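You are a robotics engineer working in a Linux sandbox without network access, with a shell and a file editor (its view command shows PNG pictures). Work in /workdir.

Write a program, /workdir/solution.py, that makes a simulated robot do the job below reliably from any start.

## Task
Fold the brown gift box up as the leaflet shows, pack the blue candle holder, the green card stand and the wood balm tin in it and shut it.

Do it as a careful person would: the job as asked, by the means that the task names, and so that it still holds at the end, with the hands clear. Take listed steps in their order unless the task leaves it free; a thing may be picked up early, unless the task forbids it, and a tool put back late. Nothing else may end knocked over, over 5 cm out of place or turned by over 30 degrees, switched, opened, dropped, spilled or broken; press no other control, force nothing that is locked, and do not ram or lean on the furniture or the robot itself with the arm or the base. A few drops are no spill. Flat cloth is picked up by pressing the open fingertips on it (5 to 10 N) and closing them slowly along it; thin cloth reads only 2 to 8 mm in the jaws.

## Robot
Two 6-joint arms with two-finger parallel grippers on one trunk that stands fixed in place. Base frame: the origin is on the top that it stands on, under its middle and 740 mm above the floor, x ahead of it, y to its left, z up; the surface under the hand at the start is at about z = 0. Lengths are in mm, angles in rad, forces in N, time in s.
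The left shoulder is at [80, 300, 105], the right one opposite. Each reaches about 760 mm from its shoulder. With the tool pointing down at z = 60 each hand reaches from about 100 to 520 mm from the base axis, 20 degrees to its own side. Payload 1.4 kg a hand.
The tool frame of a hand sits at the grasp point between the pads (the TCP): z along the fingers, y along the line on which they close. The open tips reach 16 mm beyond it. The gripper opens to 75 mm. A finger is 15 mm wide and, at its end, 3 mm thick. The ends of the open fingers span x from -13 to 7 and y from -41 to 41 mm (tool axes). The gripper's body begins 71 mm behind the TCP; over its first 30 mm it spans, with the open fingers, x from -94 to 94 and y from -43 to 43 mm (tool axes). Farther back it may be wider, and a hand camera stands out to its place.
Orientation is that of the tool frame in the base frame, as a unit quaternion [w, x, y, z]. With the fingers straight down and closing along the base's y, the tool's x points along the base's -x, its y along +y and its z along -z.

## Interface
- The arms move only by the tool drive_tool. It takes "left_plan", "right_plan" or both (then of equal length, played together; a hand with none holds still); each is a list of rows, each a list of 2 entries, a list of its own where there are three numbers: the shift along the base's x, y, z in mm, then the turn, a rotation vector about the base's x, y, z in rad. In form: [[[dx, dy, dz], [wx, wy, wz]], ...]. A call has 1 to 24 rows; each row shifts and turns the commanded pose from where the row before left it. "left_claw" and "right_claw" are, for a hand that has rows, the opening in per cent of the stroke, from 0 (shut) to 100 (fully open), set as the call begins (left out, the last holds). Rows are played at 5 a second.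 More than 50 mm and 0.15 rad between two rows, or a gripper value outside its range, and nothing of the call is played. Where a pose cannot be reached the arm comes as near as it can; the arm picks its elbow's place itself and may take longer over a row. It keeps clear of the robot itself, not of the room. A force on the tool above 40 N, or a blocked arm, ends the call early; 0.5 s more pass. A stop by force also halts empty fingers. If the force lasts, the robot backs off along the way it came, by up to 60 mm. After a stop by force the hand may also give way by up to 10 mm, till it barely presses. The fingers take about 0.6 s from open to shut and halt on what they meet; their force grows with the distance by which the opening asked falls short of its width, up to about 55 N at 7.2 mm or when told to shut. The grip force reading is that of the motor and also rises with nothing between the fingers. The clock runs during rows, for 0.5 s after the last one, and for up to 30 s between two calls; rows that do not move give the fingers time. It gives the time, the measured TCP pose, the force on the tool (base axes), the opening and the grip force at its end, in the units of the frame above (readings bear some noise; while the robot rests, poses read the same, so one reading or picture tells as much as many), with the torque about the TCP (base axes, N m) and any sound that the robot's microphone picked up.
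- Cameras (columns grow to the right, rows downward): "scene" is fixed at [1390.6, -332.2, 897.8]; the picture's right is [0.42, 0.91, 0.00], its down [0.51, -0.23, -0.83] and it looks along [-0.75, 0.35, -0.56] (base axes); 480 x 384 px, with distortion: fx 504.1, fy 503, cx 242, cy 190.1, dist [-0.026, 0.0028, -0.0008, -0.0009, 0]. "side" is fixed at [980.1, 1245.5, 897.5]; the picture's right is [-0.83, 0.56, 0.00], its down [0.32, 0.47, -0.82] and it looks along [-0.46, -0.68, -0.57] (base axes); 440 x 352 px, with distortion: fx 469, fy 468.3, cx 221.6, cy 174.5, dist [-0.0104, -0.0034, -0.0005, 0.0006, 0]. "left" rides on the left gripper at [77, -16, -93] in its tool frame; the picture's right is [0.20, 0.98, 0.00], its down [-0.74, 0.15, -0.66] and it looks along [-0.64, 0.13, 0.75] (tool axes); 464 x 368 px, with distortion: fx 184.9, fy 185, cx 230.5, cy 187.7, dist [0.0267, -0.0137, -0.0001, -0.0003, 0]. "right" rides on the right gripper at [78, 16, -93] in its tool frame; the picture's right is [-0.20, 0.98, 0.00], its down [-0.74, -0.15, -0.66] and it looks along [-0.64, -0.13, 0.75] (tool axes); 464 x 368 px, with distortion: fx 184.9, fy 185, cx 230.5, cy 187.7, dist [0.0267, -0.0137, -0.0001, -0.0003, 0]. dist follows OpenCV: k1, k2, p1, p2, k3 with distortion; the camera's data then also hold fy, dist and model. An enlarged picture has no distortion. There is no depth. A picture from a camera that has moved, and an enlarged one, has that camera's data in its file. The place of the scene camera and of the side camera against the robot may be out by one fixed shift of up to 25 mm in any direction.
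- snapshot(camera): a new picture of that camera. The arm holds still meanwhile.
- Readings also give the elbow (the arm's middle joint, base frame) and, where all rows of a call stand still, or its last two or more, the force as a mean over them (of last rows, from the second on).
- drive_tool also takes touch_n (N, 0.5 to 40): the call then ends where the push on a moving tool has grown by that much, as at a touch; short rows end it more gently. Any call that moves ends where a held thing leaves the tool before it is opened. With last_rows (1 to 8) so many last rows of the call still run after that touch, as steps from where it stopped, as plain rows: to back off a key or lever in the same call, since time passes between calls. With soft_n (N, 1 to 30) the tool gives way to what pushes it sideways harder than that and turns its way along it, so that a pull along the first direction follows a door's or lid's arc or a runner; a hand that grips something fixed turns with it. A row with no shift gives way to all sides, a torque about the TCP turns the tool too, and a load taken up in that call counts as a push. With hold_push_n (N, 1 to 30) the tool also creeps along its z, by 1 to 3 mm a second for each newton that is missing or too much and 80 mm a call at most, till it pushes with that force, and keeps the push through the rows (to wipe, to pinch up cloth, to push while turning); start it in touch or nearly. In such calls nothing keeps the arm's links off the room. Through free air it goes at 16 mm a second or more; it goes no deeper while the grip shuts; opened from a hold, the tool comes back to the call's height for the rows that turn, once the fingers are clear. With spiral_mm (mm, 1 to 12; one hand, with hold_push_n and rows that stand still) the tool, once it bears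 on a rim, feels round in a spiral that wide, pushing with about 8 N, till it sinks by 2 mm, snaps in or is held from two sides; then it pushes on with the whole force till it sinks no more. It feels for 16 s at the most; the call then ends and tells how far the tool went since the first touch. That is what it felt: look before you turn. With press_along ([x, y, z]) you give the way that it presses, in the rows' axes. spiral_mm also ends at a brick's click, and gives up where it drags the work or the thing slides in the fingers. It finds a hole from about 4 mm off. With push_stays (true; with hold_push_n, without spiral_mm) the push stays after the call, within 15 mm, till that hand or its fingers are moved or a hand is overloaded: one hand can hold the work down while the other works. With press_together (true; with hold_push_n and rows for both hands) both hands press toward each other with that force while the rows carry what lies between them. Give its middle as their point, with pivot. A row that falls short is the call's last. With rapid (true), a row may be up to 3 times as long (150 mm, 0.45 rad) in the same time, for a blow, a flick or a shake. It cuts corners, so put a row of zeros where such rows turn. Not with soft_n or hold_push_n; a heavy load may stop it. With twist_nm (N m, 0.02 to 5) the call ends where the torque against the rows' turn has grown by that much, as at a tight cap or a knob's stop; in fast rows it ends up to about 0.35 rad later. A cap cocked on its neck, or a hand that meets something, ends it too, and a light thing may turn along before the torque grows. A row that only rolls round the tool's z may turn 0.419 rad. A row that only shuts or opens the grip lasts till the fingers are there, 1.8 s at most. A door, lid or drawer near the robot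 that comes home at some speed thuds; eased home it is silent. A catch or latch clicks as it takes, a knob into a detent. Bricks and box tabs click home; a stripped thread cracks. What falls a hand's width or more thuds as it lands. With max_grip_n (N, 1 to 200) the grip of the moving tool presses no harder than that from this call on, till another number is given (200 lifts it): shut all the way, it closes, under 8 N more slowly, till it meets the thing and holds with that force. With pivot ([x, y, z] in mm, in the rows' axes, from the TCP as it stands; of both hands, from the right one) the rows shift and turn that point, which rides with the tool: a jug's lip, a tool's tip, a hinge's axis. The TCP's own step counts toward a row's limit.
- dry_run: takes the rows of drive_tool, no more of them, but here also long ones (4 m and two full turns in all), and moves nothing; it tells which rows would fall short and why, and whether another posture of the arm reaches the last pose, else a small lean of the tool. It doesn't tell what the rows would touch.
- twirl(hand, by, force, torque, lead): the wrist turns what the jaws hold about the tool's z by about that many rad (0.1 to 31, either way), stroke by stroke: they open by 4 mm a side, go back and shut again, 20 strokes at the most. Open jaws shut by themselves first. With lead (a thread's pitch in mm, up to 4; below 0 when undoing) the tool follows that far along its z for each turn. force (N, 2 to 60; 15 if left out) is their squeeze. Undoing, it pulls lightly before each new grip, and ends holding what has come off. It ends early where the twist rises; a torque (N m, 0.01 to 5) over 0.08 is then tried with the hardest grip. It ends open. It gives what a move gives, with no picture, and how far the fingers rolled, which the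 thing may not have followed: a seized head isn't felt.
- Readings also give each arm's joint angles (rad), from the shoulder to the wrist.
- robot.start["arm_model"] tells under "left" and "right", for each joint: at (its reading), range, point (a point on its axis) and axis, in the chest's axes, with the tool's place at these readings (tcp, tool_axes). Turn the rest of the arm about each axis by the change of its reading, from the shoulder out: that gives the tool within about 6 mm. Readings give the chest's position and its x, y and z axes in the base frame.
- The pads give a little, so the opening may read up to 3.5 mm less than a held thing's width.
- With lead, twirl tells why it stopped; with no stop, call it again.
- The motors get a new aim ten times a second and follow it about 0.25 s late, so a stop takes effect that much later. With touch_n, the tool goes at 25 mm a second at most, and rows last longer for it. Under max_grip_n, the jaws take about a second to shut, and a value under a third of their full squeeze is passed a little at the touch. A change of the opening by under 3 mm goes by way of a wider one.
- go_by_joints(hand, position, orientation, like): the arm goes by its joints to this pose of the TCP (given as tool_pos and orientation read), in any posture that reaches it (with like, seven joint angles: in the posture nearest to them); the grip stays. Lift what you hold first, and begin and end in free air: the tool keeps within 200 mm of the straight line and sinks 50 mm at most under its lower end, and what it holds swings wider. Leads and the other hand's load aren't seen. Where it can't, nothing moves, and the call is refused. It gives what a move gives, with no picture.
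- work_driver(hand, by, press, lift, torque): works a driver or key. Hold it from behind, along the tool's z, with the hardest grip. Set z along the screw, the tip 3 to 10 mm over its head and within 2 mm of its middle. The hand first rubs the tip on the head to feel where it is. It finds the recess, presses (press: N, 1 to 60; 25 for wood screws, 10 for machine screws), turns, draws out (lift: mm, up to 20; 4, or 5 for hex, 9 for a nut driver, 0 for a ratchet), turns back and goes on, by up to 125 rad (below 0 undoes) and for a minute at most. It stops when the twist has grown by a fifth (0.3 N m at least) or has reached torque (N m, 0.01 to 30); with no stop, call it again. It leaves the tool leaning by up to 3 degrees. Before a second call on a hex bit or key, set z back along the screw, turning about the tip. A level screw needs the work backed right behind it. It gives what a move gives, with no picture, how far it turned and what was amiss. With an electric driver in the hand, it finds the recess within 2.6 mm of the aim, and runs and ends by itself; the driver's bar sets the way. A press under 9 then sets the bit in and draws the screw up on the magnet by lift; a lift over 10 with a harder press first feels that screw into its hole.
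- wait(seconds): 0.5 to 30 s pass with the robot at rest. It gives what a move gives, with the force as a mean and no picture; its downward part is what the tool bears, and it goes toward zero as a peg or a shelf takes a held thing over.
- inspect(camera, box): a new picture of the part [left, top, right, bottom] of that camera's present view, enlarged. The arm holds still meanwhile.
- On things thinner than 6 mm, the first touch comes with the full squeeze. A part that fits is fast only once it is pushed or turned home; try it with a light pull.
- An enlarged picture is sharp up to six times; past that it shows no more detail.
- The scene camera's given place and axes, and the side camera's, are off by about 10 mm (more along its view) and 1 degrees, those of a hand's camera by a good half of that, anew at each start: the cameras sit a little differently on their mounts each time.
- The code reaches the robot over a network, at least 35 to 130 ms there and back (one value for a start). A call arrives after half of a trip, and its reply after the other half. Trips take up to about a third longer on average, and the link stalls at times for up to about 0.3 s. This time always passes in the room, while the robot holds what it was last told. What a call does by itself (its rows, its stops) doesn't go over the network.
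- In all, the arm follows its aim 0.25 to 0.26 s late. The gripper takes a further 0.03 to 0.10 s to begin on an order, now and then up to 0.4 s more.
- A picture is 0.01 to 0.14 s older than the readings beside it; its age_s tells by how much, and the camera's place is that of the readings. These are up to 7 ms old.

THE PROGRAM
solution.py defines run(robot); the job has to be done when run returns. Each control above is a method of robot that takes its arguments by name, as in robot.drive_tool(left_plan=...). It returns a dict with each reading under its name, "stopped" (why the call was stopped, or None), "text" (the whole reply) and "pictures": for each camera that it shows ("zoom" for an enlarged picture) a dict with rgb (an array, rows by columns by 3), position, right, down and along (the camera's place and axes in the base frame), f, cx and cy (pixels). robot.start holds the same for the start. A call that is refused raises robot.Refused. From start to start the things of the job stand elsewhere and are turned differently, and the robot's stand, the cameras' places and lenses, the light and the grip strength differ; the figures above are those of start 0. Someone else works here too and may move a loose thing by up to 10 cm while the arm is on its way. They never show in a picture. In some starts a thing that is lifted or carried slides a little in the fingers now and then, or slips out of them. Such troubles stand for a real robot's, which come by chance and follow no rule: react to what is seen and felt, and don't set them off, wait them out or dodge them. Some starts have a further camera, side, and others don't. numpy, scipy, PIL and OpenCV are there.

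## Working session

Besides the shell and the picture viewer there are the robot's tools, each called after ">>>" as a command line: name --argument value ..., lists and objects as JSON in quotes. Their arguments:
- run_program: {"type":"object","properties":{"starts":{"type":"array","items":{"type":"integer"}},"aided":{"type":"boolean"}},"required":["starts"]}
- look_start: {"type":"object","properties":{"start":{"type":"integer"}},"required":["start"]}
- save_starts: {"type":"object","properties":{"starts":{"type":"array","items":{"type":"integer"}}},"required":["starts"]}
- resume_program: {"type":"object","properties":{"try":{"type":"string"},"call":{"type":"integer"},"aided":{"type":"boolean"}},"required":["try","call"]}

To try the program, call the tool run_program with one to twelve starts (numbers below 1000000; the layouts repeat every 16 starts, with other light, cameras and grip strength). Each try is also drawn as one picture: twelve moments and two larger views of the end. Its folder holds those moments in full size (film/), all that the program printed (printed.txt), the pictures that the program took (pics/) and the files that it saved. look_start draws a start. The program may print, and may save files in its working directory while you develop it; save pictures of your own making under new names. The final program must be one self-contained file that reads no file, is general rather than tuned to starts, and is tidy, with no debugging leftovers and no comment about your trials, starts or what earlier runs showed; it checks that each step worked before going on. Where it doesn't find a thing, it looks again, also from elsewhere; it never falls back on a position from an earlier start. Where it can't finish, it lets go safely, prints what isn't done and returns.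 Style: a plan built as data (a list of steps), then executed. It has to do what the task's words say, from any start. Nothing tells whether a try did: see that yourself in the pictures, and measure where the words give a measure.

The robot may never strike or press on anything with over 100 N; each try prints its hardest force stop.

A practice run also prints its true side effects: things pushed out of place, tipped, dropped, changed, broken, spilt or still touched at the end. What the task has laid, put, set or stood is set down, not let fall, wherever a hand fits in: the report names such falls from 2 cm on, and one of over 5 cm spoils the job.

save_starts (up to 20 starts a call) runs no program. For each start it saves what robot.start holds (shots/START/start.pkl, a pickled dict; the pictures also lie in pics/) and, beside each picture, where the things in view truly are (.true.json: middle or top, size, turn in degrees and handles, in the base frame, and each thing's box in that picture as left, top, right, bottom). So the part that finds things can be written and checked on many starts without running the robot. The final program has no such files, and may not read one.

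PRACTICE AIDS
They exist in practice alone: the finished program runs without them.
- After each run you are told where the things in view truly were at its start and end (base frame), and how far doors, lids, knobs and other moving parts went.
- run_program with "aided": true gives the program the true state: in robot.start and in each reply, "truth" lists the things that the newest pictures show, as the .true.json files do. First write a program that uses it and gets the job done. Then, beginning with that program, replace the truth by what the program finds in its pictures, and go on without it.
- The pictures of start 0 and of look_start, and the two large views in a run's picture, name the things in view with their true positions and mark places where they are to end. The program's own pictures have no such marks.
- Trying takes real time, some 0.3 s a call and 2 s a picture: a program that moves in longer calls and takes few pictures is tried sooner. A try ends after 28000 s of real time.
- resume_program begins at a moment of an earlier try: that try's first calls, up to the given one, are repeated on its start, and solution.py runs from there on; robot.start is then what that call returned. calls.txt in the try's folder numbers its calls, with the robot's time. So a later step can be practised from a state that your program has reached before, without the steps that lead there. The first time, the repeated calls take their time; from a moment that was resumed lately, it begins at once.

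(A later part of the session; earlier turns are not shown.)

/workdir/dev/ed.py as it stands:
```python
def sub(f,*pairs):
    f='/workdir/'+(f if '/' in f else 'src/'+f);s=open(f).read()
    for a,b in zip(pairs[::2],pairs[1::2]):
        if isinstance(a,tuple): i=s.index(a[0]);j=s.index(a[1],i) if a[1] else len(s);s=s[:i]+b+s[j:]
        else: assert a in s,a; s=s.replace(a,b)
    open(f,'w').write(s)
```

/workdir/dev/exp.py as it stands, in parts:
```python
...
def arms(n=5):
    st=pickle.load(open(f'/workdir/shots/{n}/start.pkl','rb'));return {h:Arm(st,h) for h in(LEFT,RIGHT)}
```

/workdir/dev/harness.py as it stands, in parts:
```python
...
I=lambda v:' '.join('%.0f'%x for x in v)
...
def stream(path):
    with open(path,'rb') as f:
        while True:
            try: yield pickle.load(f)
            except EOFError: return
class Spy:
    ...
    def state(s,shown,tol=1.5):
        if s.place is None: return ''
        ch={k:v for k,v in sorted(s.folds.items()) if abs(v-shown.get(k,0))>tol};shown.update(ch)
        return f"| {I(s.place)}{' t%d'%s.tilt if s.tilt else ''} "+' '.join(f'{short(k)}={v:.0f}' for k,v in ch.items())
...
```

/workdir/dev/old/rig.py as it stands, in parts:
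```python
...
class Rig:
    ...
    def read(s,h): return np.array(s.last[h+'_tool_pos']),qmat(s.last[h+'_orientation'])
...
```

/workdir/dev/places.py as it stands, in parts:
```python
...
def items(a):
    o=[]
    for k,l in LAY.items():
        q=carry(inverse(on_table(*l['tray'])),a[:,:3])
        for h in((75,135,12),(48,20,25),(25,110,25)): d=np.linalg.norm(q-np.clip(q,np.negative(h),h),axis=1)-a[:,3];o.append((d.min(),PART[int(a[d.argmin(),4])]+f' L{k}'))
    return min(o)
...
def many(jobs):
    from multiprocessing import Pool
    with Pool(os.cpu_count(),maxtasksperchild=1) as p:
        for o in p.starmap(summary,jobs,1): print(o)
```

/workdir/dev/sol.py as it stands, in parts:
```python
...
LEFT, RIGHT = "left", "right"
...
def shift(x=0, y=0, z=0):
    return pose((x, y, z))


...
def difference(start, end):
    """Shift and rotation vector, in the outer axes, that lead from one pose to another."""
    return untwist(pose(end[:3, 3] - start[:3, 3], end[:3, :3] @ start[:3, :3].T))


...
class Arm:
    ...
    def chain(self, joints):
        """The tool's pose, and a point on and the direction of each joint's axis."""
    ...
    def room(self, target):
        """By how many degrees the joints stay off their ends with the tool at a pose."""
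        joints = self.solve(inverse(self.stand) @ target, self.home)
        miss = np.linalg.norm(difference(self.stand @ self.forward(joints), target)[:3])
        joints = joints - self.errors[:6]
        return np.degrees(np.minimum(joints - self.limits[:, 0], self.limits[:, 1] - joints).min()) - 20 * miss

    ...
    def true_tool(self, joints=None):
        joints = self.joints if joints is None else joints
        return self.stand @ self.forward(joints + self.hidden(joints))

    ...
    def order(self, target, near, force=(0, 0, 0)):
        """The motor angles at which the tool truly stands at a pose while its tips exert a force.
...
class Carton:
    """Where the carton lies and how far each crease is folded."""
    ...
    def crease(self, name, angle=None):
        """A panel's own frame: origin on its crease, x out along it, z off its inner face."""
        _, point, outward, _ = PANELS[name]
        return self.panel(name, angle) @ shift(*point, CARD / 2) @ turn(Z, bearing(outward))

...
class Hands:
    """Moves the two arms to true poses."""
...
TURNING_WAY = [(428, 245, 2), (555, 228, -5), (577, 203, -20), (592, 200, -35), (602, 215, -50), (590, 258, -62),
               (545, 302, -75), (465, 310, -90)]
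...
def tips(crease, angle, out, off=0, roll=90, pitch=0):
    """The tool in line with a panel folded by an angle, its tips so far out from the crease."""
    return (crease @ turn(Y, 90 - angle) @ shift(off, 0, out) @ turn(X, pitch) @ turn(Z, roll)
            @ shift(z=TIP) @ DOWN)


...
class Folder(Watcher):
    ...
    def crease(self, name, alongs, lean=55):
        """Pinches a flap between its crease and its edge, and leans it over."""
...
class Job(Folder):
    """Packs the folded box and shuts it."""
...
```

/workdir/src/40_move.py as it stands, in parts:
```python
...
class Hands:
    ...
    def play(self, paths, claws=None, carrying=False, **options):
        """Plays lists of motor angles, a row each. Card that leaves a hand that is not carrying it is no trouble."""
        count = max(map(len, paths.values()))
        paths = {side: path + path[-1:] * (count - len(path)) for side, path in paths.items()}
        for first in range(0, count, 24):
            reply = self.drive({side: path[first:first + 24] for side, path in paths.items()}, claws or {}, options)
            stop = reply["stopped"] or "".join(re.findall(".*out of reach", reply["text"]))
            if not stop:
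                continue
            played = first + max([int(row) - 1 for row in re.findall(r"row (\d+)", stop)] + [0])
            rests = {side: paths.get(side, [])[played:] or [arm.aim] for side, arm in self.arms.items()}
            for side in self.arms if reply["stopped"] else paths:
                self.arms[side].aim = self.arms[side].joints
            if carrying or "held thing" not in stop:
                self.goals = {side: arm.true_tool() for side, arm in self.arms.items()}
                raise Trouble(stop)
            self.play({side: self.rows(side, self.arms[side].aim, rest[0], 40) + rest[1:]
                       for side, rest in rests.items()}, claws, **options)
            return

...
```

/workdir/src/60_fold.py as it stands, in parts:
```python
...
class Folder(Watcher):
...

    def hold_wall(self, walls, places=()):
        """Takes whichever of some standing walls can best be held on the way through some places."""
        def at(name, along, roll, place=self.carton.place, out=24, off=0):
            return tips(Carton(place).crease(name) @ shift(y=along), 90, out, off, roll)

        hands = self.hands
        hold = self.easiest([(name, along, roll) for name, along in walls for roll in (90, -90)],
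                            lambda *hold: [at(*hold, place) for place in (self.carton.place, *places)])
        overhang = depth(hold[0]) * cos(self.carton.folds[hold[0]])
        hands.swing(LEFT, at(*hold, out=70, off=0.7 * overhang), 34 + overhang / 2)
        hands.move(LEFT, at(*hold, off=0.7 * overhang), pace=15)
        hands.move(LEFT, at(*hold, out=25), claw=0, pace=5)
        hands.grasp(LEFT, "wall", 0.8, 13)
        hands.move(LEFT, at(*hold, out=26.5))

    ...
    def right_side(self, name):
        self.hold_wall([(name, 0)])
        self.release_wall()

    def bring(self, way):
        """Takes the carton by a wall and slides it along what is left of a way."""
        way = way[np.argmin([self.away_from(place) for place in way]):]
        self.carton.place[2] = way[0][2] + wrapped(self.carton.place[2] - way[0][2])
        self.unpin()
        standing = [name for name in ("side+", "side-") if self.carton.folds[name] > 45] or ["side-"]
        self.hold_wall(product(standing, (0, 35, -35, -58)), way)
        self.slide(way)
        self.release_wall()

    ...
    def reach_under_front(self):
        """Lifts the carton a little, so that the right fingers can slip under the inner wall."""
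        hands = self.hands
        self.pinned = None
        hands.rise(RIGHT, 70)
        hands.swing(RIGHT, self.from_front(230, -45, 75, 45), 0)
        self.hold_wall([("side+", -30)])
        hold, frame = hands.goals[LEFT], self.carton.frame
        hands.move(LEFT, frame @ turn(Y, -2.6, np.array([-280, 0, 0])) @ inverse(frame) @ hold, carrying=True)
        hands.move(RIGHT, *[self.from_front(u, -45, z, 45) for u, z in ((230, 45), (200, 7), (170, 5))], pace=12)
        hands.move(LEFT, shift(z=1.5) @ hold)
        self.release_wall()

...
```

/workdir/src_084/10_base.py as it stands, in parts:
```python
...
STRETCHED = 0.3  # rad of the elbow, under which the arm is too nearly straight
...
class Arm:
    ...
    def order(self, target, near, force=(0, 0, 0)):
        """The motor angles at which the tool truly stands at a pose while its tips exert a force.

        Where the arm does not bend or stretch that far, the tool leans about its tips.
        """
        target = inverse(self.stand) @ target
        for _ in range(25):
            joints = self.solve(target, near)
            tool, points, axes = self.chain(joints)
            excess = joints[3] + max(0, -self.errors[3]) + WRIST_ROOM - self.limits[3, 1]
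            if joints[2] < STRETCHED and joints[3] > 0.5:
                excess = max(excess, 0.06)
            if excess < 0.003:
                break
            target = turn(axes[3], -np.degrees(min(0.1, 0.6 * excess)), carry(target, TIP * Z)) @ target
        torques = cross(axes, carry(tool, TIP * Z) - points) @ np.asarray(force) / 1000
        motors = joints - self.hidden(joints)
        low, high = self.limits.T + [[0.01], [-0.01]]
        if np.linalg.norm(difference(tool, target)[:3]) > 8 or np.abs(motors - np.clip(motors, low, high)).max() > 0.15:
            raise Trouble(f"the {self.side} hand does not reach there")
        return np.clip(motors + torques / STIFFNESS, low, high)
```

View /tmp/ends.png

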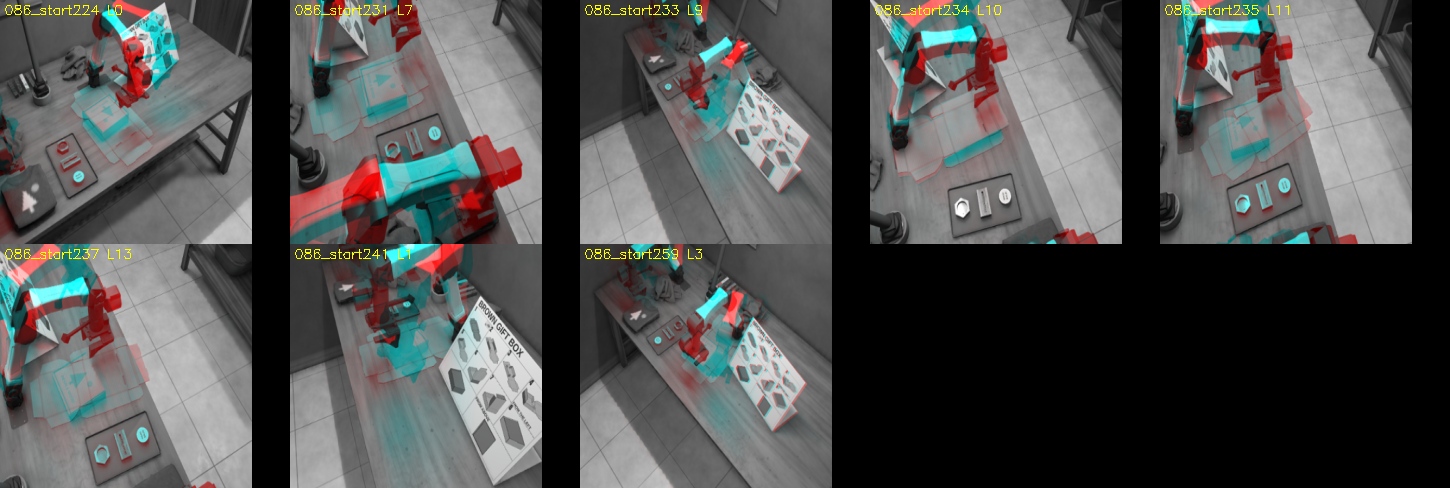

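```bash
cd /workdir && cat > dev/reach.py <<'E'
import sys,glob; sys.path.insert(0,'/workdir/dev')
from harness import *
def load(d,index):
    st=[e for e in stream(f'{d}/state.pkl') if e['index']<=index][-1]
    j=Job.__new__(Job);vars(j).update(st['job']);j.hands=Hands.__new__(Hands);vars(j.hands).update(st['hands']);return j
if __name__=='__main__':
    j=load('runs/086_start234',1);A=j.hands.arms[LEFT];print(A.errors.round(3),A.limits.round(2).tolist())
    def at(along,roll,place,out=26.5): return tips(Carton(place).crease('side-')@shift(y=along),90,out,0,roll)
    for along in (0,35,-35,-58):
      for roll in (90,-90):
        print(along,roll,I([A.room(at(along,roll,p,24)) for p in [j.carton.place]+TURNING_WAY]))
    for along,roll in((-58,90),(-58,-90),(-35,90),(-35,-90)):
        q=A.home
        for p in [j.carton.place]+TURNING_WAY:
            T=at(along,roll,p)
            try: q=A.order(T,q);print(along,roll,I(p),I(T[:3,3]),q.round(2),np.degrees(np.linalg.norm(difference(A.true_tool(q),T)[3:])).round(1))
            except Trouble: print(along,roll,I(p),I(T[:3,3]),'X')
E
python3 dev/reach.py; ./t 086_start235 145 153; ./t 086_start259 180 190
```

```text
[ 0.   0.   0.   0.  -0.   0.  -1.   2.2 -4.2  0.  -0.  -0.   5.1 -0.9  2.2 -0.   0.  -0. ] [[-2.58, 3.02], [-1.54, 2.06], [0.03, 3.05], [-1.54, 1.54], [0.03, 3.11], [-2.06, 2.06]]
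0 90 29 19 -1066 -1200 -1047 -680 4 22 31
0 -90 -32 -39 -74 -60 -43 -23 -4 18 31
35 90 26 11 -1669 -1819 -1646 -1207 -271 19 31
35 -90 -36 -41 -115 -139 -71 -26 -7 13 31
-35 90 31 23 -443 -566 -439 -53 13 24 26
-35 -90 -28 -36 -75 -60 -41 -21 0 23 31
-58 90 32 26 -2 -81 -2 7 16 25 22
-58 -90 -25 -34 -76 -60 -41 -19 3 26 30
-58 90 342 269 6 293 177 44 [0.4 0.2 1.9 1.  1.6 0.5] 0.3
-58 90 428 245 2 373 157 44 [0.4 0.5 1.5 1.1 1.6 0.4] 0.3
-58 90 555 228 -5 490 147 44 [0.3 0.9 0.8 1.3 1.6 0.2] 5.1
-58 90 577 203 -20 493 142 44 [ 0.3  0.9  0.8  1.3  1.6 -0. ] 5.7
-58 90 592 200 -35 495 162 44 [ 0.3  0.9  0.8  1.3  1.6 -0.3] 4.6
-58 90 602 215 -50 498 204 44 [ 0.3  1.   0.7  1.4  1.6 -0.6] 0.3
-58 90 590 258 -62 486 269 44 [ 0.2  0.8  1.1  1.3  1.6 -1. ] 0.3
-58 90 545 302 -75 446 336 44 [ 0.   0.5  1.5  1.1  1.6 -1.3] 0.3
-58 90 465 310 -90 378 368 44 [-0.1  0.2  1.9  1.   1.6 -1.7] 0.3
-58 -90 342 269 6 293 177 44 X
-58 -90 428 245 2 373 157 44 X
-58 -90 555 228 -5 490 147 44 X
-58 -90 577 203 -20 493 142 44 X
-58 -90 592 200 -35 495 162 44 X
-58 -90 602 215 -50 498 204 44 X
-58 -90 590 258 -62 486 269 44 [-0.   0.6  1.4  1.1  1.6  2. ] 0.3
-58 -90 545 302 -75 446 336 44 [-0.2  0.5  1.6  1.1  1.6  1.6] 0.3
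-58 -90 465 310 -90 378 368 44 [-0.3  0.3  1.8  1.   1.6  1.2] 0.3
-35 90 342 269 6 316 179 44 [0.4 0.2 1.9 1.  1.6 0.4] 0.3
-35 90 428 245 2 396 157 44 [0.4 0.6 1.4 1.1 1.6 0.3] 0.3
-35 90 555 228 -5 513 145 44 X
-35 90 577 203 -20 515 134 44 X
-35 90 592 200 -35 514 149 44 X
-35 90 602 215 -50 513 186 44 [ 0.3  0.9  0.8  1.3  1.6 -0.6] 5.7
-35 90 590 258 -62 497 248 44 [ 0.2  0.8  0.9  1.3  1.6 -0.9] 0.3
-35 90 545 302 -75 452 313 44 [ 0.1  0.6  1.4  1.1  1.6 -1.3] 0.3
-35 90 465 310 -90 378 345 44 [ 0.   0.2  1.9  1.   1.6 -1.6] 0.3
-35 -90 342 269 6 316 179 44 X
-35 -90 428 245 2 396 157 44 X
-35 -90 555 228 -5 513 145 44 X
-35 -90 577 203 -20 515 134 44 X
-35 -90 592 200 -35 514 149 44 X
-35 -90 602 215 -50 513 186 44 X
-35 -90 590 258 -62 497 248 44 [0.  0.6 1.4 1.2 1.6 2. ] 0.4
-35 -90 545 302 -75 452 313 44 [-0.1  0.5  1.5  1.1  1.6  1.6] 0.3
-35 -90 465 310 -90 378 345 44 [-0.3  0.3  1.8  1.   1.6  1.3] 0.3
145 214 bring:1065 :1027 L -1 -1 2 F 0 0 1 o44 | 476 305 -90 
146 215 bring:1065 :1028 L -1 -2 3 F -1 -3 6 o2 | 474 304 -91 s-=90
147 217 bring:1065 :1029 L -1 -2 3 F 0 -3 8 o2 | 474 304 -91 
148 218 bring:1065 :1030 L -1 -1 2 F 0 -3 5 o2 | 474 304 -91 
149 219 bring:1066 :1045 L 2 9 2 F 1 3 6 o2 | 420 291 -106 s-=86
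150 220 bring:1067 :1033 L -1 10 3 F -0 3 9 o2 | 420 291 -106 
151 222 bring:1067 :1034 L -1 12 4 F 0 -0 -1 o34 | 420 291 -106 s-=68 left hand out of reach, approached as far as the arm can: row 1 (row 1: the arm can't take
152 223 let_go:1134 :826 L -0 -11 -3 F -1 2 0 o34 | 420 291 -106 
153 224 let_go:1134 :827 L 0 -12 -4 F 2 -0 -1 o57 | 420 291 -106 
180 270 bring:1065 :1026 L -2 0 -0 F 2 -1 0 o46 | 358 267 7 
181 271 bring:1065 :1027 L -2 0 2 F 0 -1 0 o46 | 358 267 7 
182 272 bring:1065 :1028 L -3 -3 3 F -0 -3 7 o2 | 358 265 7 s-=90
183 274 bring:1065 :1029 L -3 -3 3 F -0 -2 9 o2 | 358 265 7 
184 275 bring:1065 :1030 L -2 -3 2 F -3 -1 5 o2 | 358 265 7 
185 280 bring:1066 :1045 L 80 -221 4 F -7 1 3 o2 | 589 193 -33 t2 back=2
186 285 bring:1066 :1045 L 10 -2 2 F 3 -2 6 o2 | 485 304 -90 back=0 s-=87
187 285 bring:1067 :1033 L 0 10 3 F 3 3 8 o2 | 485 304 -90 
188 287 bring:1067 :1034 L 1 12 4 F 0 0 0 o34 | 485 304 -90 s-=68 left hand out of reach, approached as far as the arm can: row 1 (row 1: the arm can't take tha
189 288 let_go:1134 :826 L -1 -14 -7 F 1 2 -0 o34 | 485 304 -90 s-=64
190 289 let_go:1134 :827 L -1 -14 -7 F 0 0 -2 o56 | 485 304 -90 
```

```bash
cd /workdir && grep -h "out of reach" runs/08[456]*/trace.txt | cut -c1-260; ls runs/086_start235; sed -n 147,153p runs/086_start235/calls.txt | cut -c1-400; ./t 086_start235 128 145; ./t 086_start224 118 150
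```

```text
153 216 draw_out:1088 L -13 1 2 F 1 -0 0 o30 | 355 270 7  left hand out of reach, approached as far as the arm can: row 1 (row 1: the arm can't take that pose from this
#   > free the blank from what lies on it: left hand out of reach
151 222 bring:1067 release_wall:1034 L -1 12 4 F 0 -0 -1 o34 | 420 291 -106 s-=68 left hand out of reach, approached as far as the arm can: row 1 (row 1: the arm can't take that pose from this
#   > crease the second side: left hand out of reach
188 287 bring:1067 release_wall:1034 L 1 12 4 F 0 0 0 o34 | 485 304 -90 s-=68 left hand out of reach, approached as far as the arm can: row 1 (row 1: the arm can't take that pose from this
#   > turn the front to the right hand: left hand out of reach
calls.txt
data.pkl
film
film.pkl
film.png
out.txt
pics
printed.txt
sol_used.py
solution.py
state.pkl
trace.txt
147 216.8 s drive_tool
148 217.6 s drive_tool
149 219.2 s drive_tool
150 220.0 s drive_tool
151 221.8 s drive_tool
152 222.6 s drive_tool
153 223.9 s drive_tool
128 182 bring:1065 :1027 L -1 1 2 F 1 -1 2 o45 | 448 260 20 
129 184 bring:1065 :1028 L -2 -5 1 F 2 -4 5 o2 | 448 257 21 s-=91
130 185 bring:1065 :1029 L -2 -4 1 F 2 -3 4 o2 | 448 257 21 
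131 186 bring:1065 :1030 L -2 -2 -0 F -2 -0 -1 o2 | 447 261 21 
132 191 bring:1066 :1045 L 39 -225 2 F -5 2 -2 o2 | 603 196 -39 t2 back=2 be+=2 s-=89
133 195 bring:1066 :1045 L 2 2 -1 F 2 -1 1 o2 | 474 305 -91 t1 
134 196 bring:1067 :1033 L -2 1 0 F 1 1 1 o2 | 474 305 -91 t1 
135 197 bring:1067 :1034 L -1 -1 -1 F 0 2 0 o34 | 474 305 -91 back=-0 s-=68
136 198 bring:1067 :1035 L -1 0 -1 F -0 0 -1 o34 | 476 305 -90 s-=67
144 212 bring:1065 :1026 L -2 -1 1 F -1 2 -2 o44 | 476 305 -90 
145 214 bring:1065 :1027 L -1 -1 2 F 0 0 1 o44 | 476 305 -90 
118 160 crease:1013 L -1 5 -3 F -0 1 -1 o3 | 381 246 5 t1 
119 161 crease:1014 L -0 1 -1 F -1 0 -1 o64 | 380 251 6 s-=63
120 162 crease:1015 L -1 -0 1 F -4 1 -2 o64 | 380 251 6 
128 175 bring:1065 :1026 L -1 -0 1 F -2 2 -1 o46 | 380 251 6 
129 176 bring:1065 :1027 L -0 -1 3 F 1 -0 0 o46 | 380 251 6 
130 178 bring:1065 :1028 L -1 -4 4 F -0 -3 10 o2 | 379 248 6 s-=91
131 179 bring:1065 :1029 L -1 -4 4 F 1 -3 9 o2 | 379 248 6 
132 180 bring:1065 :1030 L -1 -4 3 F 1 -2 6 o2 | 379 248 6 
133 186 bring:1066 :1045 L 96 -189 4 F 3 -5 8 o2 | 582 212 -44 t1 
134 189 bring:1066 :1045 L 12 -2 2 F 4 -1 5 o2 | 470 313 -89 s-=86
135 190 bring:1067 :1033 L 1 12 4 F 0 3 9 o2 | 470 313 -89 
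136 191 bring:1067 :1034 L 1 2 1 F -0 -1 -0 o34 | 470 313 -89 s-=63
137 192 bring:1067 :1035 L 1 1 -2 F 0 0 -2 o34 | 470 313 -89 
145 206 bring:1065 :1026 L 0 -0 -1 F -0 -1 0 o46 | 470 313 -89 
146 207 bring:1065 :1027 L -0 1 1 F 1 1 1 o46 | 470 313 -89 
147 208 bring:1065 :1028 L -1 0 4 F 0 -3 9 o2 | 468 313 -89 s-=90
148 210 bring:1065 :1029 L -1 0 4 F 1 -2 9 o2 | 468 313 -89 
149 211 bring:1065 :1030 L -1 0 2 F 1 -2 7 o2 | 468 313 -89 
150 213 bring:1066 :1045 L 2 14 2 F -0 4 6 o2 | 404 299 -105 s-=86
```

```bash
cd /workdir && python3 - <<'E'
import sys;sys.path.insert(0,'dev')
from reach import *
j=load('runs/086_start234',1);A=j.hands.arms[LEFT]
for q2 in np.arange(0,1,.1):
    q=A.home.copy();q[2]=q2;T,P,_=A.chain(q);print(round(q2,1),np.linalg.norm(P[3]-P[1]).round(1),end='; ')
print()
def at(along,roll,pitch,place,out=24): return tips(Carton(place).crease('side-')@shift(y=along),90,out,0,roll,pitch)
for along in (0,-35,-58):
  for pitch in (12,-12,18,-18):
        print(along,pitch,I([A.room(at(along,90,pitch,p)) for p in [j.carton.place,(282,260,6),(322,235,7)]+TURNING_WAY+[FRONT_PLACE]]))
E
grep -h "bring.*:10[0-9][0-9] " runs/085*/trace.txt | head -0; grep -n "hands.move(LEFT, \*path" runs/085_start209/sol_used.py
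```

```text
0.0 512.5; 0.1 514.9; 0.2 516.1; 0.3 516.0; 0.4 514.5; 0.5 511.8; 0.6 507.9; 0.7 502.6; 0.8 496.1; 0.9 488.4; 
0 12 42 42 41 36 -47 -229 -29 14 22 27 25 4
0 -12 16 22 17 -2 -1928 -2087 -1901 -1420 -479 15 31 22
0 18 48 47 46 44 27 25 27 27 29 30 22 0
0 -18 9 16 11 -30 -2335 -2504 -2303 -1774 -748 11 30 26
-35 12 42 41 41 39 23 22 23 23 25 27 19 -2
-35 -12 19 24 21 7 -1312 -1457 -1289 -875 -6 19 32 14
-35 18 48 43 46 46 35 35 35 33 31 29 15 -7
-35 -18 14 20 15 -2 -1707 -1863 -1680 -1212 -243 16 32 18
-58 12 41 40 41 40 28 27 28 27 27 27 15 -6
-58 -12 22 25 23 11 -912 -1046 -893 -528 2 21 28 8
-58 18 47 40 45 47 39 39 38 35 32 28 11 -11
-58 -18 16 21 18 4 -1300 -1446 -1275 -852 -7 18 32 12
1032:            hands.move(LEFT, *path, carrying=True)
```

```bash
cd /workdir && python3 - <<'E'
import sys;sys.path.insert(0,'dev')
from ed import sub
sub('src/60_fold.py','''        """Takes whichever of some standing walls can best be held on the way through some places."""
        def at(name, along, roll, place=self.carton.place, out=24, off=0):
            return tips(Carton(place).crease(name) @ shift(y=along), 90, out, off, roll)
''','''        """Takes a standing wall, by whichever hold (along, pitch) is easiest on the way through some places."""
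        def at(name, along, pitch, roll, place=self.carton.place, out=24, off=0):
            return tips(Carton(place).crease(name) @ shift(y=along), 90, out, off, roll, pitch)
''','def hold_wall(self, walls, places=()):','def hold_wall(self, names, holds, places=()):',
'[(name, along, roll) for name, along in walls for roll in (90, -90)]','[(name, *hold, roll) for name, hold, roll in product(names, holds, (90, -90))]',
'self.hold_wall([(name, 0)])','self.hold_wall([name], [(0, 0)])',
'self.hold_wall(product(standing, (0, 35, -35, -58)), way)','self.hold_wall(standing, [(0, 0), (35, 0), (-35, 0), (-35, 12)], way)',
'self.hold_wall([("side+", -30)])','self.hold_wall(["side+"], [(-30, 0)])')
sub('src/10_base.py','''            if joints[2] < STRETCHED and joints[3] > 0.5:
''','''            miss = np.linalg.norm(difference(tool, target)[:3])
            if (joints[2] < STRETCHED or miss > 8) and joints[3] > 0.5:
''','''        if np.linalg.norm(difference(tool, target)[:3]) > 8 or np.abs''','''        if miss > 8 or np.abs''')
sub('src/40_move.py','''            stop = reply["stopped"] or "".join(re.findall(".*out of reach", reply["text"]))
''','''            stop = reply["stopped"] or moving and "".join(re.findall(".*out of reach", reply["text"]))
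''','''        for first in range(0, count, 24):
''','''        moving = any(np.any(path != self.arms[side].aim) for side, path in paths.items())
        for first in range(0, count, 24):
''')
E
python3 dev/build.py && python3 - <<'E' 2>&1 | tail -70
import sys;sys.path.insert(0,'dev')
from places import *
real=Job.easiest
def easiest(s,c,p):
    r=real(s,c,p)
    if len(r)==4: print(r,I(s.carton.place) if 0 else s.carton.place.round(),round(min(map(s.hands.arms[LEFT].room,p(*r)))),flush=True)
    return r
Job.easiest=easiest
many([(0,26,None,None,None,9,0)]+[(1,5,None,None,None,n,0) for n in (0,3,5,7,11,12,13)])
E
```

```text
('side-', -35, 12, 90) [383. 250.   4.] 21
('side-', 0, 0, 90) [465. 310. -90.] 15
('side-', -35, 12, 90) [350. 282.  11.] 21
('side-', 0, 0, 90) [465. 310. -90.] 15
('side-', -35, 12, 90) [282. 260.   6.] 21
('side-', 0, 0, 90) [465. 310. -90.] 15
('side-', -35, 12, 90) [338. 247.  23.] 21
('side-', 0, 0, 90) [465. 310. -90.] 15
('side-', -35, 12, 90) [322. 235.   7.] 21
('side-', 0, 0, 90) [465. 310. -90.] 15
('side-', 0, 0, 90) [ 398.  298. -107.] 15
('side+', -30, 0, 90) [ 398.  298. -107.] 20
('side-', -35, 12, 90) [450. 256.  20.] 21
('side-', 0, 0, 90) [465. 310. -90.] 15
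('side-', -35, 12, 90) [295. 246.  20.] 21
('side+', 0, 0, 90) [ 398.  298. -107.] 18
('side-', 0, 0, 90) [465. 310. -90.] 15
('side-', -35, 12, 90) [448. 233.  -7.] 21
('side-', 0, 0, 90) [465. 310. -90.] 15
9   
   leaf: 18look 7 stalk L9, 20raise 3 upper L11[146 350 271], 24shut -9 body L9[252 419 139]
   lean: 20raise -6 l
   item: 10look 13 body L12, 10turn_ 13 body L12, 11look 13 body L12, 11right 13 body L12, 12look 13 body L12
0   
3   
   leaf: 1look 7 stalk L9
5   
7   
11   
12   
13   
```

```bash
cd /workdir && sed -n 1000,1015p runs/086_start233/sol_used.py; ./t 086_start233 110 116;  ./t 086_start233 504 509; ./t 086_start235 195 200; ./t 086_start235 578 583; ./t 086_start224 161 166; ./t 086_start237 160 168
```

```text
        hands.swing(LEFT, at(-2.5, span + 7, 66), span + 7)
        hands.move(LEFT, at(-2.5, span + 7, 5), pace=20)
        hands.settle(LEFT)
        hands.move(LEFT, at(-2.5, span + 7), force=down, pace=4)
        hands.move(LEFT, *[at(-2.5, w) for w in np.linspace(span, width, 4)], force=down, claw=0, max_grip_n=30)
        hands.move(LEFT, *[at(angle, width) for angle in stages(0, 25, 4)], force=down)
        back = 25
        if rest > 20 or hands.arms[LEFT].opening > depth(name) - 14:
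            hands.move(LEFT, *[at(angle, width) for angle in stages(25, lean, 5)], force=down)
            self.carton.folds[name] = 70 if rest > 35 else rest + 21
            back = max(0, 0.57 * (rest + lean - 12) - rest)
            hands.move(LEFT, *[at(angle, width) for angle in stages(lean, back, 7)], force=down)
        hands.move(LEFT, at(back, width, 2))
        hands.move(LEFT, at(back, span, 4), claw=span + 14, max_grip_n=200)
        hands.move(LEFT, at(back, span, 25), at(0, span, 66))
110 148 crease:1001 L -1 -0 0 F 3 -1 0 o56 | 348 286 11 
111 150 crease:1002 L -0 -1 1 F -0 -0 1 o56 | 348 286 11 
112 151 crease:1003 :809 L -1 0 -1 F -2 1 -0 o56 | 348 286 11 
113 153 crease:1004 L 1 -0 -3 F 4 -4 20 o56 | 348 286 11 
114 154 crease:1005 L 1 -1 -1 F 1 -1 4 o42 | 348 285 11 s-=33 stopped in row 3 (left hand): the force on the tool passed its limit at 40 N (the readings are fro
115 155 let_go:1134 :826 L -1 -0 -3 F -1 -1 -1 o44 | 347 287 11 s-=28
116 156 let_go:1134 :827 L -1 0 -3 F 1 -1 -1 o66 | 347 287 11 
504 802 crease:1001 L 0 0 1 F 3 -3 -2 o52 | 260 215 -149 
505 803 crease:1002 L 1 0 1 F -1 1 1 o52 | 260 215 -149 
506 804 crease:1003 :809 L 2 -1 -2 F -0 2 -0 o52 | 260 215 -149 
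507 806 crease:1004 L -1 -0 -3 F 0 3 21 o53 | 260 215 -149 
508 808 crease:1005 L -0 3 0 F -1 3 6 o37 | 259 216 -148 w+=2 stopped in row 4 (left hand): the force on the tool passed its limit at 40 N (the readings are fro
509 809 let_go:1134 :826 L 1 -2 -3 F -3 1 0 o38 | 258 216 -148 
195 286 crease:1001 L -4 3 3 F 1 -4 -0 o57 | 412 296 -107 
196 288 crease:1002 L 0 -0 -2 F -1 4 1 o57 | 412 296 -107 
197 289 crease:1003 :809 L -0 -1 -1 F -1 4 1 o57 | 412 296 -107 
198 291 crease:1004 L -2 -2 -4 F -2 4 22 o57 | 412 296 -107 
199 292 crease:1005 L -0 3 -0 F -1 3 4 o42 | 410 296 -107 s+=28 stopped in row 3 (left hand): the force on the tool passed its limit at 40 N (the readings are f
200 293 let_go:1134 :826 L 0 -1 -5 F -1 1 -1 o43 | 410 296 -107 
578 922 crease:1001 L 0 -2 -2 F 3 -1 -0 o52 | 264 213 -146 
579 923 crease:1002 L 2 -1 1 F -1 -0 2 o52 | 264 213 -146 
580 924 crease:1003 :809 L 0 -1 0 F -2 0 0 o52 | 264 213 -146 
581 926 crease:1004 L -1 -1 -3 F -3 -1 19 o52 | 264 213 -146 
582 927 crease:1005 L -0 -4 -1 F 0 -1 3 o37 | 263 213 -146 w-=2 stopped in row 4 (left hand): the force on the tool passed its limit at 40 N (the readings are f
583 929 let_go:1134 :826 L 0 -0 -2 F 2 -1 -1 o40 | 263 212 -147 w-=0
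161 230 crease:1001 L -0 1 -1 F 0 5 0 o61 | 405 299 -105 
162 231 crease:1002 L -0 -1 1 F 1 2 1 o61 | 405 299 -105 
163 233 crease:1003 :809 L 1 -0 -2 F 0 2 -0 o61 | 405 299 -105 
164 235 crease:1004 L 1 -3 -4 F 1 -1 23 o61 | 405 299 -105 
165 236 crease:1005 L -0 6 0 F 0 -2 4 o45 | 403 300 -105 s+=3 stopped in row 4 (left hand): the force on the tool passed its limit at 40 N (the readings are fro
166 238 let_go:1134 :826 L 1 -2 -5 F -1 3 -1 o47 | 401 301 -106 s+=0
160 233 crease:1001 L -1 0 1 F 2 -4 -1 o61 | 415 295 -107 
161 235 crease:1002 L 1 -1 -2 F -1 5 0 o61 | 415 295 -107 
162 236 crease:1003 :809 L 0 -1 -2 F -2 6 -0 o61 | 415 295 -107 
163 238 crease:1004 L -0 -1 -3 F -1 -2 22 o61 | 415 295 -107 
164 240 crease:1005 L -0 4 -4 F -2 4 22 o46 | 414 296 -107 s+=2
165 242 crease:1006 L -0 0 -6 F -1 0 20 o46 | 414 296 -107 s+=30
166 244 crease:1009 L -2 2 0 F 1 -1 18 o28 | 413 297 -107 s+=63
167 246 crease:1012 L -1 5 -4 F -1 1 2 o6 | 412 293 -105 s+=13 stopped in row 5 (left hand): the force on the tool passed its limit at 40 N (the readings are fr
168 246 let_go:1134 :826 L 1 -5 -5 F 0 1 -1 o0 | 413 292 -105 s+=20
```

```bash
cd /workdir && cat > dev/strokes.py <<'E'
import glob,re,sys,numpy as np
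R=[]
for d in sum([sorted(glob.glob(f'runs/{r}*')) for r in sys.argv[1:]],[]):
    try: src=open(d+'/sol_used.py').read().split('\n')
    except: continue
    L=[i+1 for i,l in enumerate(src) if 'force=down, pace=4' in l][0]
    T=[l for l in open(d+'/trace.txt')];f={};cur=None
    for l in T:
        if l[0]=='#':
            m=re.match(r'# (\d+) crease',l)
            if m and cur:
                k={1:'s-',4:'s+',17:'w+',18:'w-',19:'flap'}[int(m[1])]
                f.update({a:int(b) for a,b in re.findall(r'(\S+)=(-?\d+)',l)})
                R.append((k,cur['f'].get(k,0),f.get(k,0),cur['F'],cur['z'],cur.get('stop',0),cur.get('F2',0),cur.get('o',0)));cur=None
            continue
        m=re.match(r'\d+ \d+ crease:(\d+).* L (\S+) (\S+) (\S+) F (\S+) (\S+) (\S+) o(\d+)',l)
        if m and int(m[1])==L: cur=dict(F=int(m[7]),z=int(m[4]),f=dict(f))
        if m and cur and int(m[1])>L and 'F2' not in cur and int(m[8])<60: cur['F2']=int(m[7]);cur['o']=int(m[8])
        if m and cur and 'passed its' in l: cur['stop']=int(m[1])-L
        f.update({a:int(b) for a,b in re.findall(r'(\S+)=(-?\d+)',l)})
import collections
print(len(R),collections.Counter((r[0],r[1]>12,r[5]) for r in R if r[5]))
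for lo,hi in((-9,12),(12,35),(35,99)):
  for a,b in((0,13),(13,16),(16,19),(19,21),(21,40)):
    S=[r for r in R if lo<r[1]<=hi and a<=r[3]<b]
    if S: print('rest',lo,hi,'F',a,b,'n',len(S),'stops',sum(r[5]>0 for r in S),'gain>12',sum(r[2]-r[1]>12 for r in S),'F2',np.median([r[6] for r in S]))
for k in('s-','s+','w+','w-','flap'):
    S=[r for r in R if r[0]==k and r[1]<=12];print(k,len(S),np.mean([r[3] for r in S]).round(1),np.std([r[3] for r in S]).round(1),sum(r[2]-r[1]>12 for r in S))
E
python3 dev/strokes.py 069 074 077 085 086
```

```text
553 Counter({('s+', True, 1): 8, ('w+', False, 1): 7, ('w-', False, 1): 6, ('s+', False, 1): 5, ('s-', False, 1): 4, ('s+', False, 2): 1, ('w-', True, 1): 1, ('s-', True, 1): 1, ('s+', False, 8): 1})
rest -9 12 F 13 16 n 1 stops 0 gain>12 1 F2 18.0
rest -9 12 F 16 19 n 25 stops 1 gain>12 23 F2 21.0
rest -9 12 F 19 21 n 52 stops 6 gain>12 44 F2 21.0
rest -9 12 F 21 40 n 177 stops 17 gain>12 159 F2 22.0
rest 12 35 F 16 19 n 17 stops 0 gain>12 16 F2 22.0
rest 12 35 F 19 21 n 59 stops 2 gain>12 56 F2 22.0
rest 12 35 F 21 40 n 166 stops 8 gain>12 154 F2 22.0
rest 35 99 F 13 16 n 7 stops 0 gain>12 7 F2 17.0
rest 35 99 F 16 19 n 18 stops 0 gain>12 18 F2 19.0
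rest 35 99 F 19 21 n 21 stops 0 gain>12 21 F2 20.0
rest 35 99 F 21 40 n 10 stops 0 gain>12 10 F2 20.0
s- 52 20.8 1.9 47
s+ 51 21.9 1.2 45
w+ 52 21.7 1.1 45
w- 54 19.4 1.7 45
flap 46 21.8 1.1 45
```

```bash
cd /workdir; cat solution.py
```

```text
import sys; sys.path.insert(0,'/workdir/dev')
from harness import *
run=make(vision='real',limit=3300)
```

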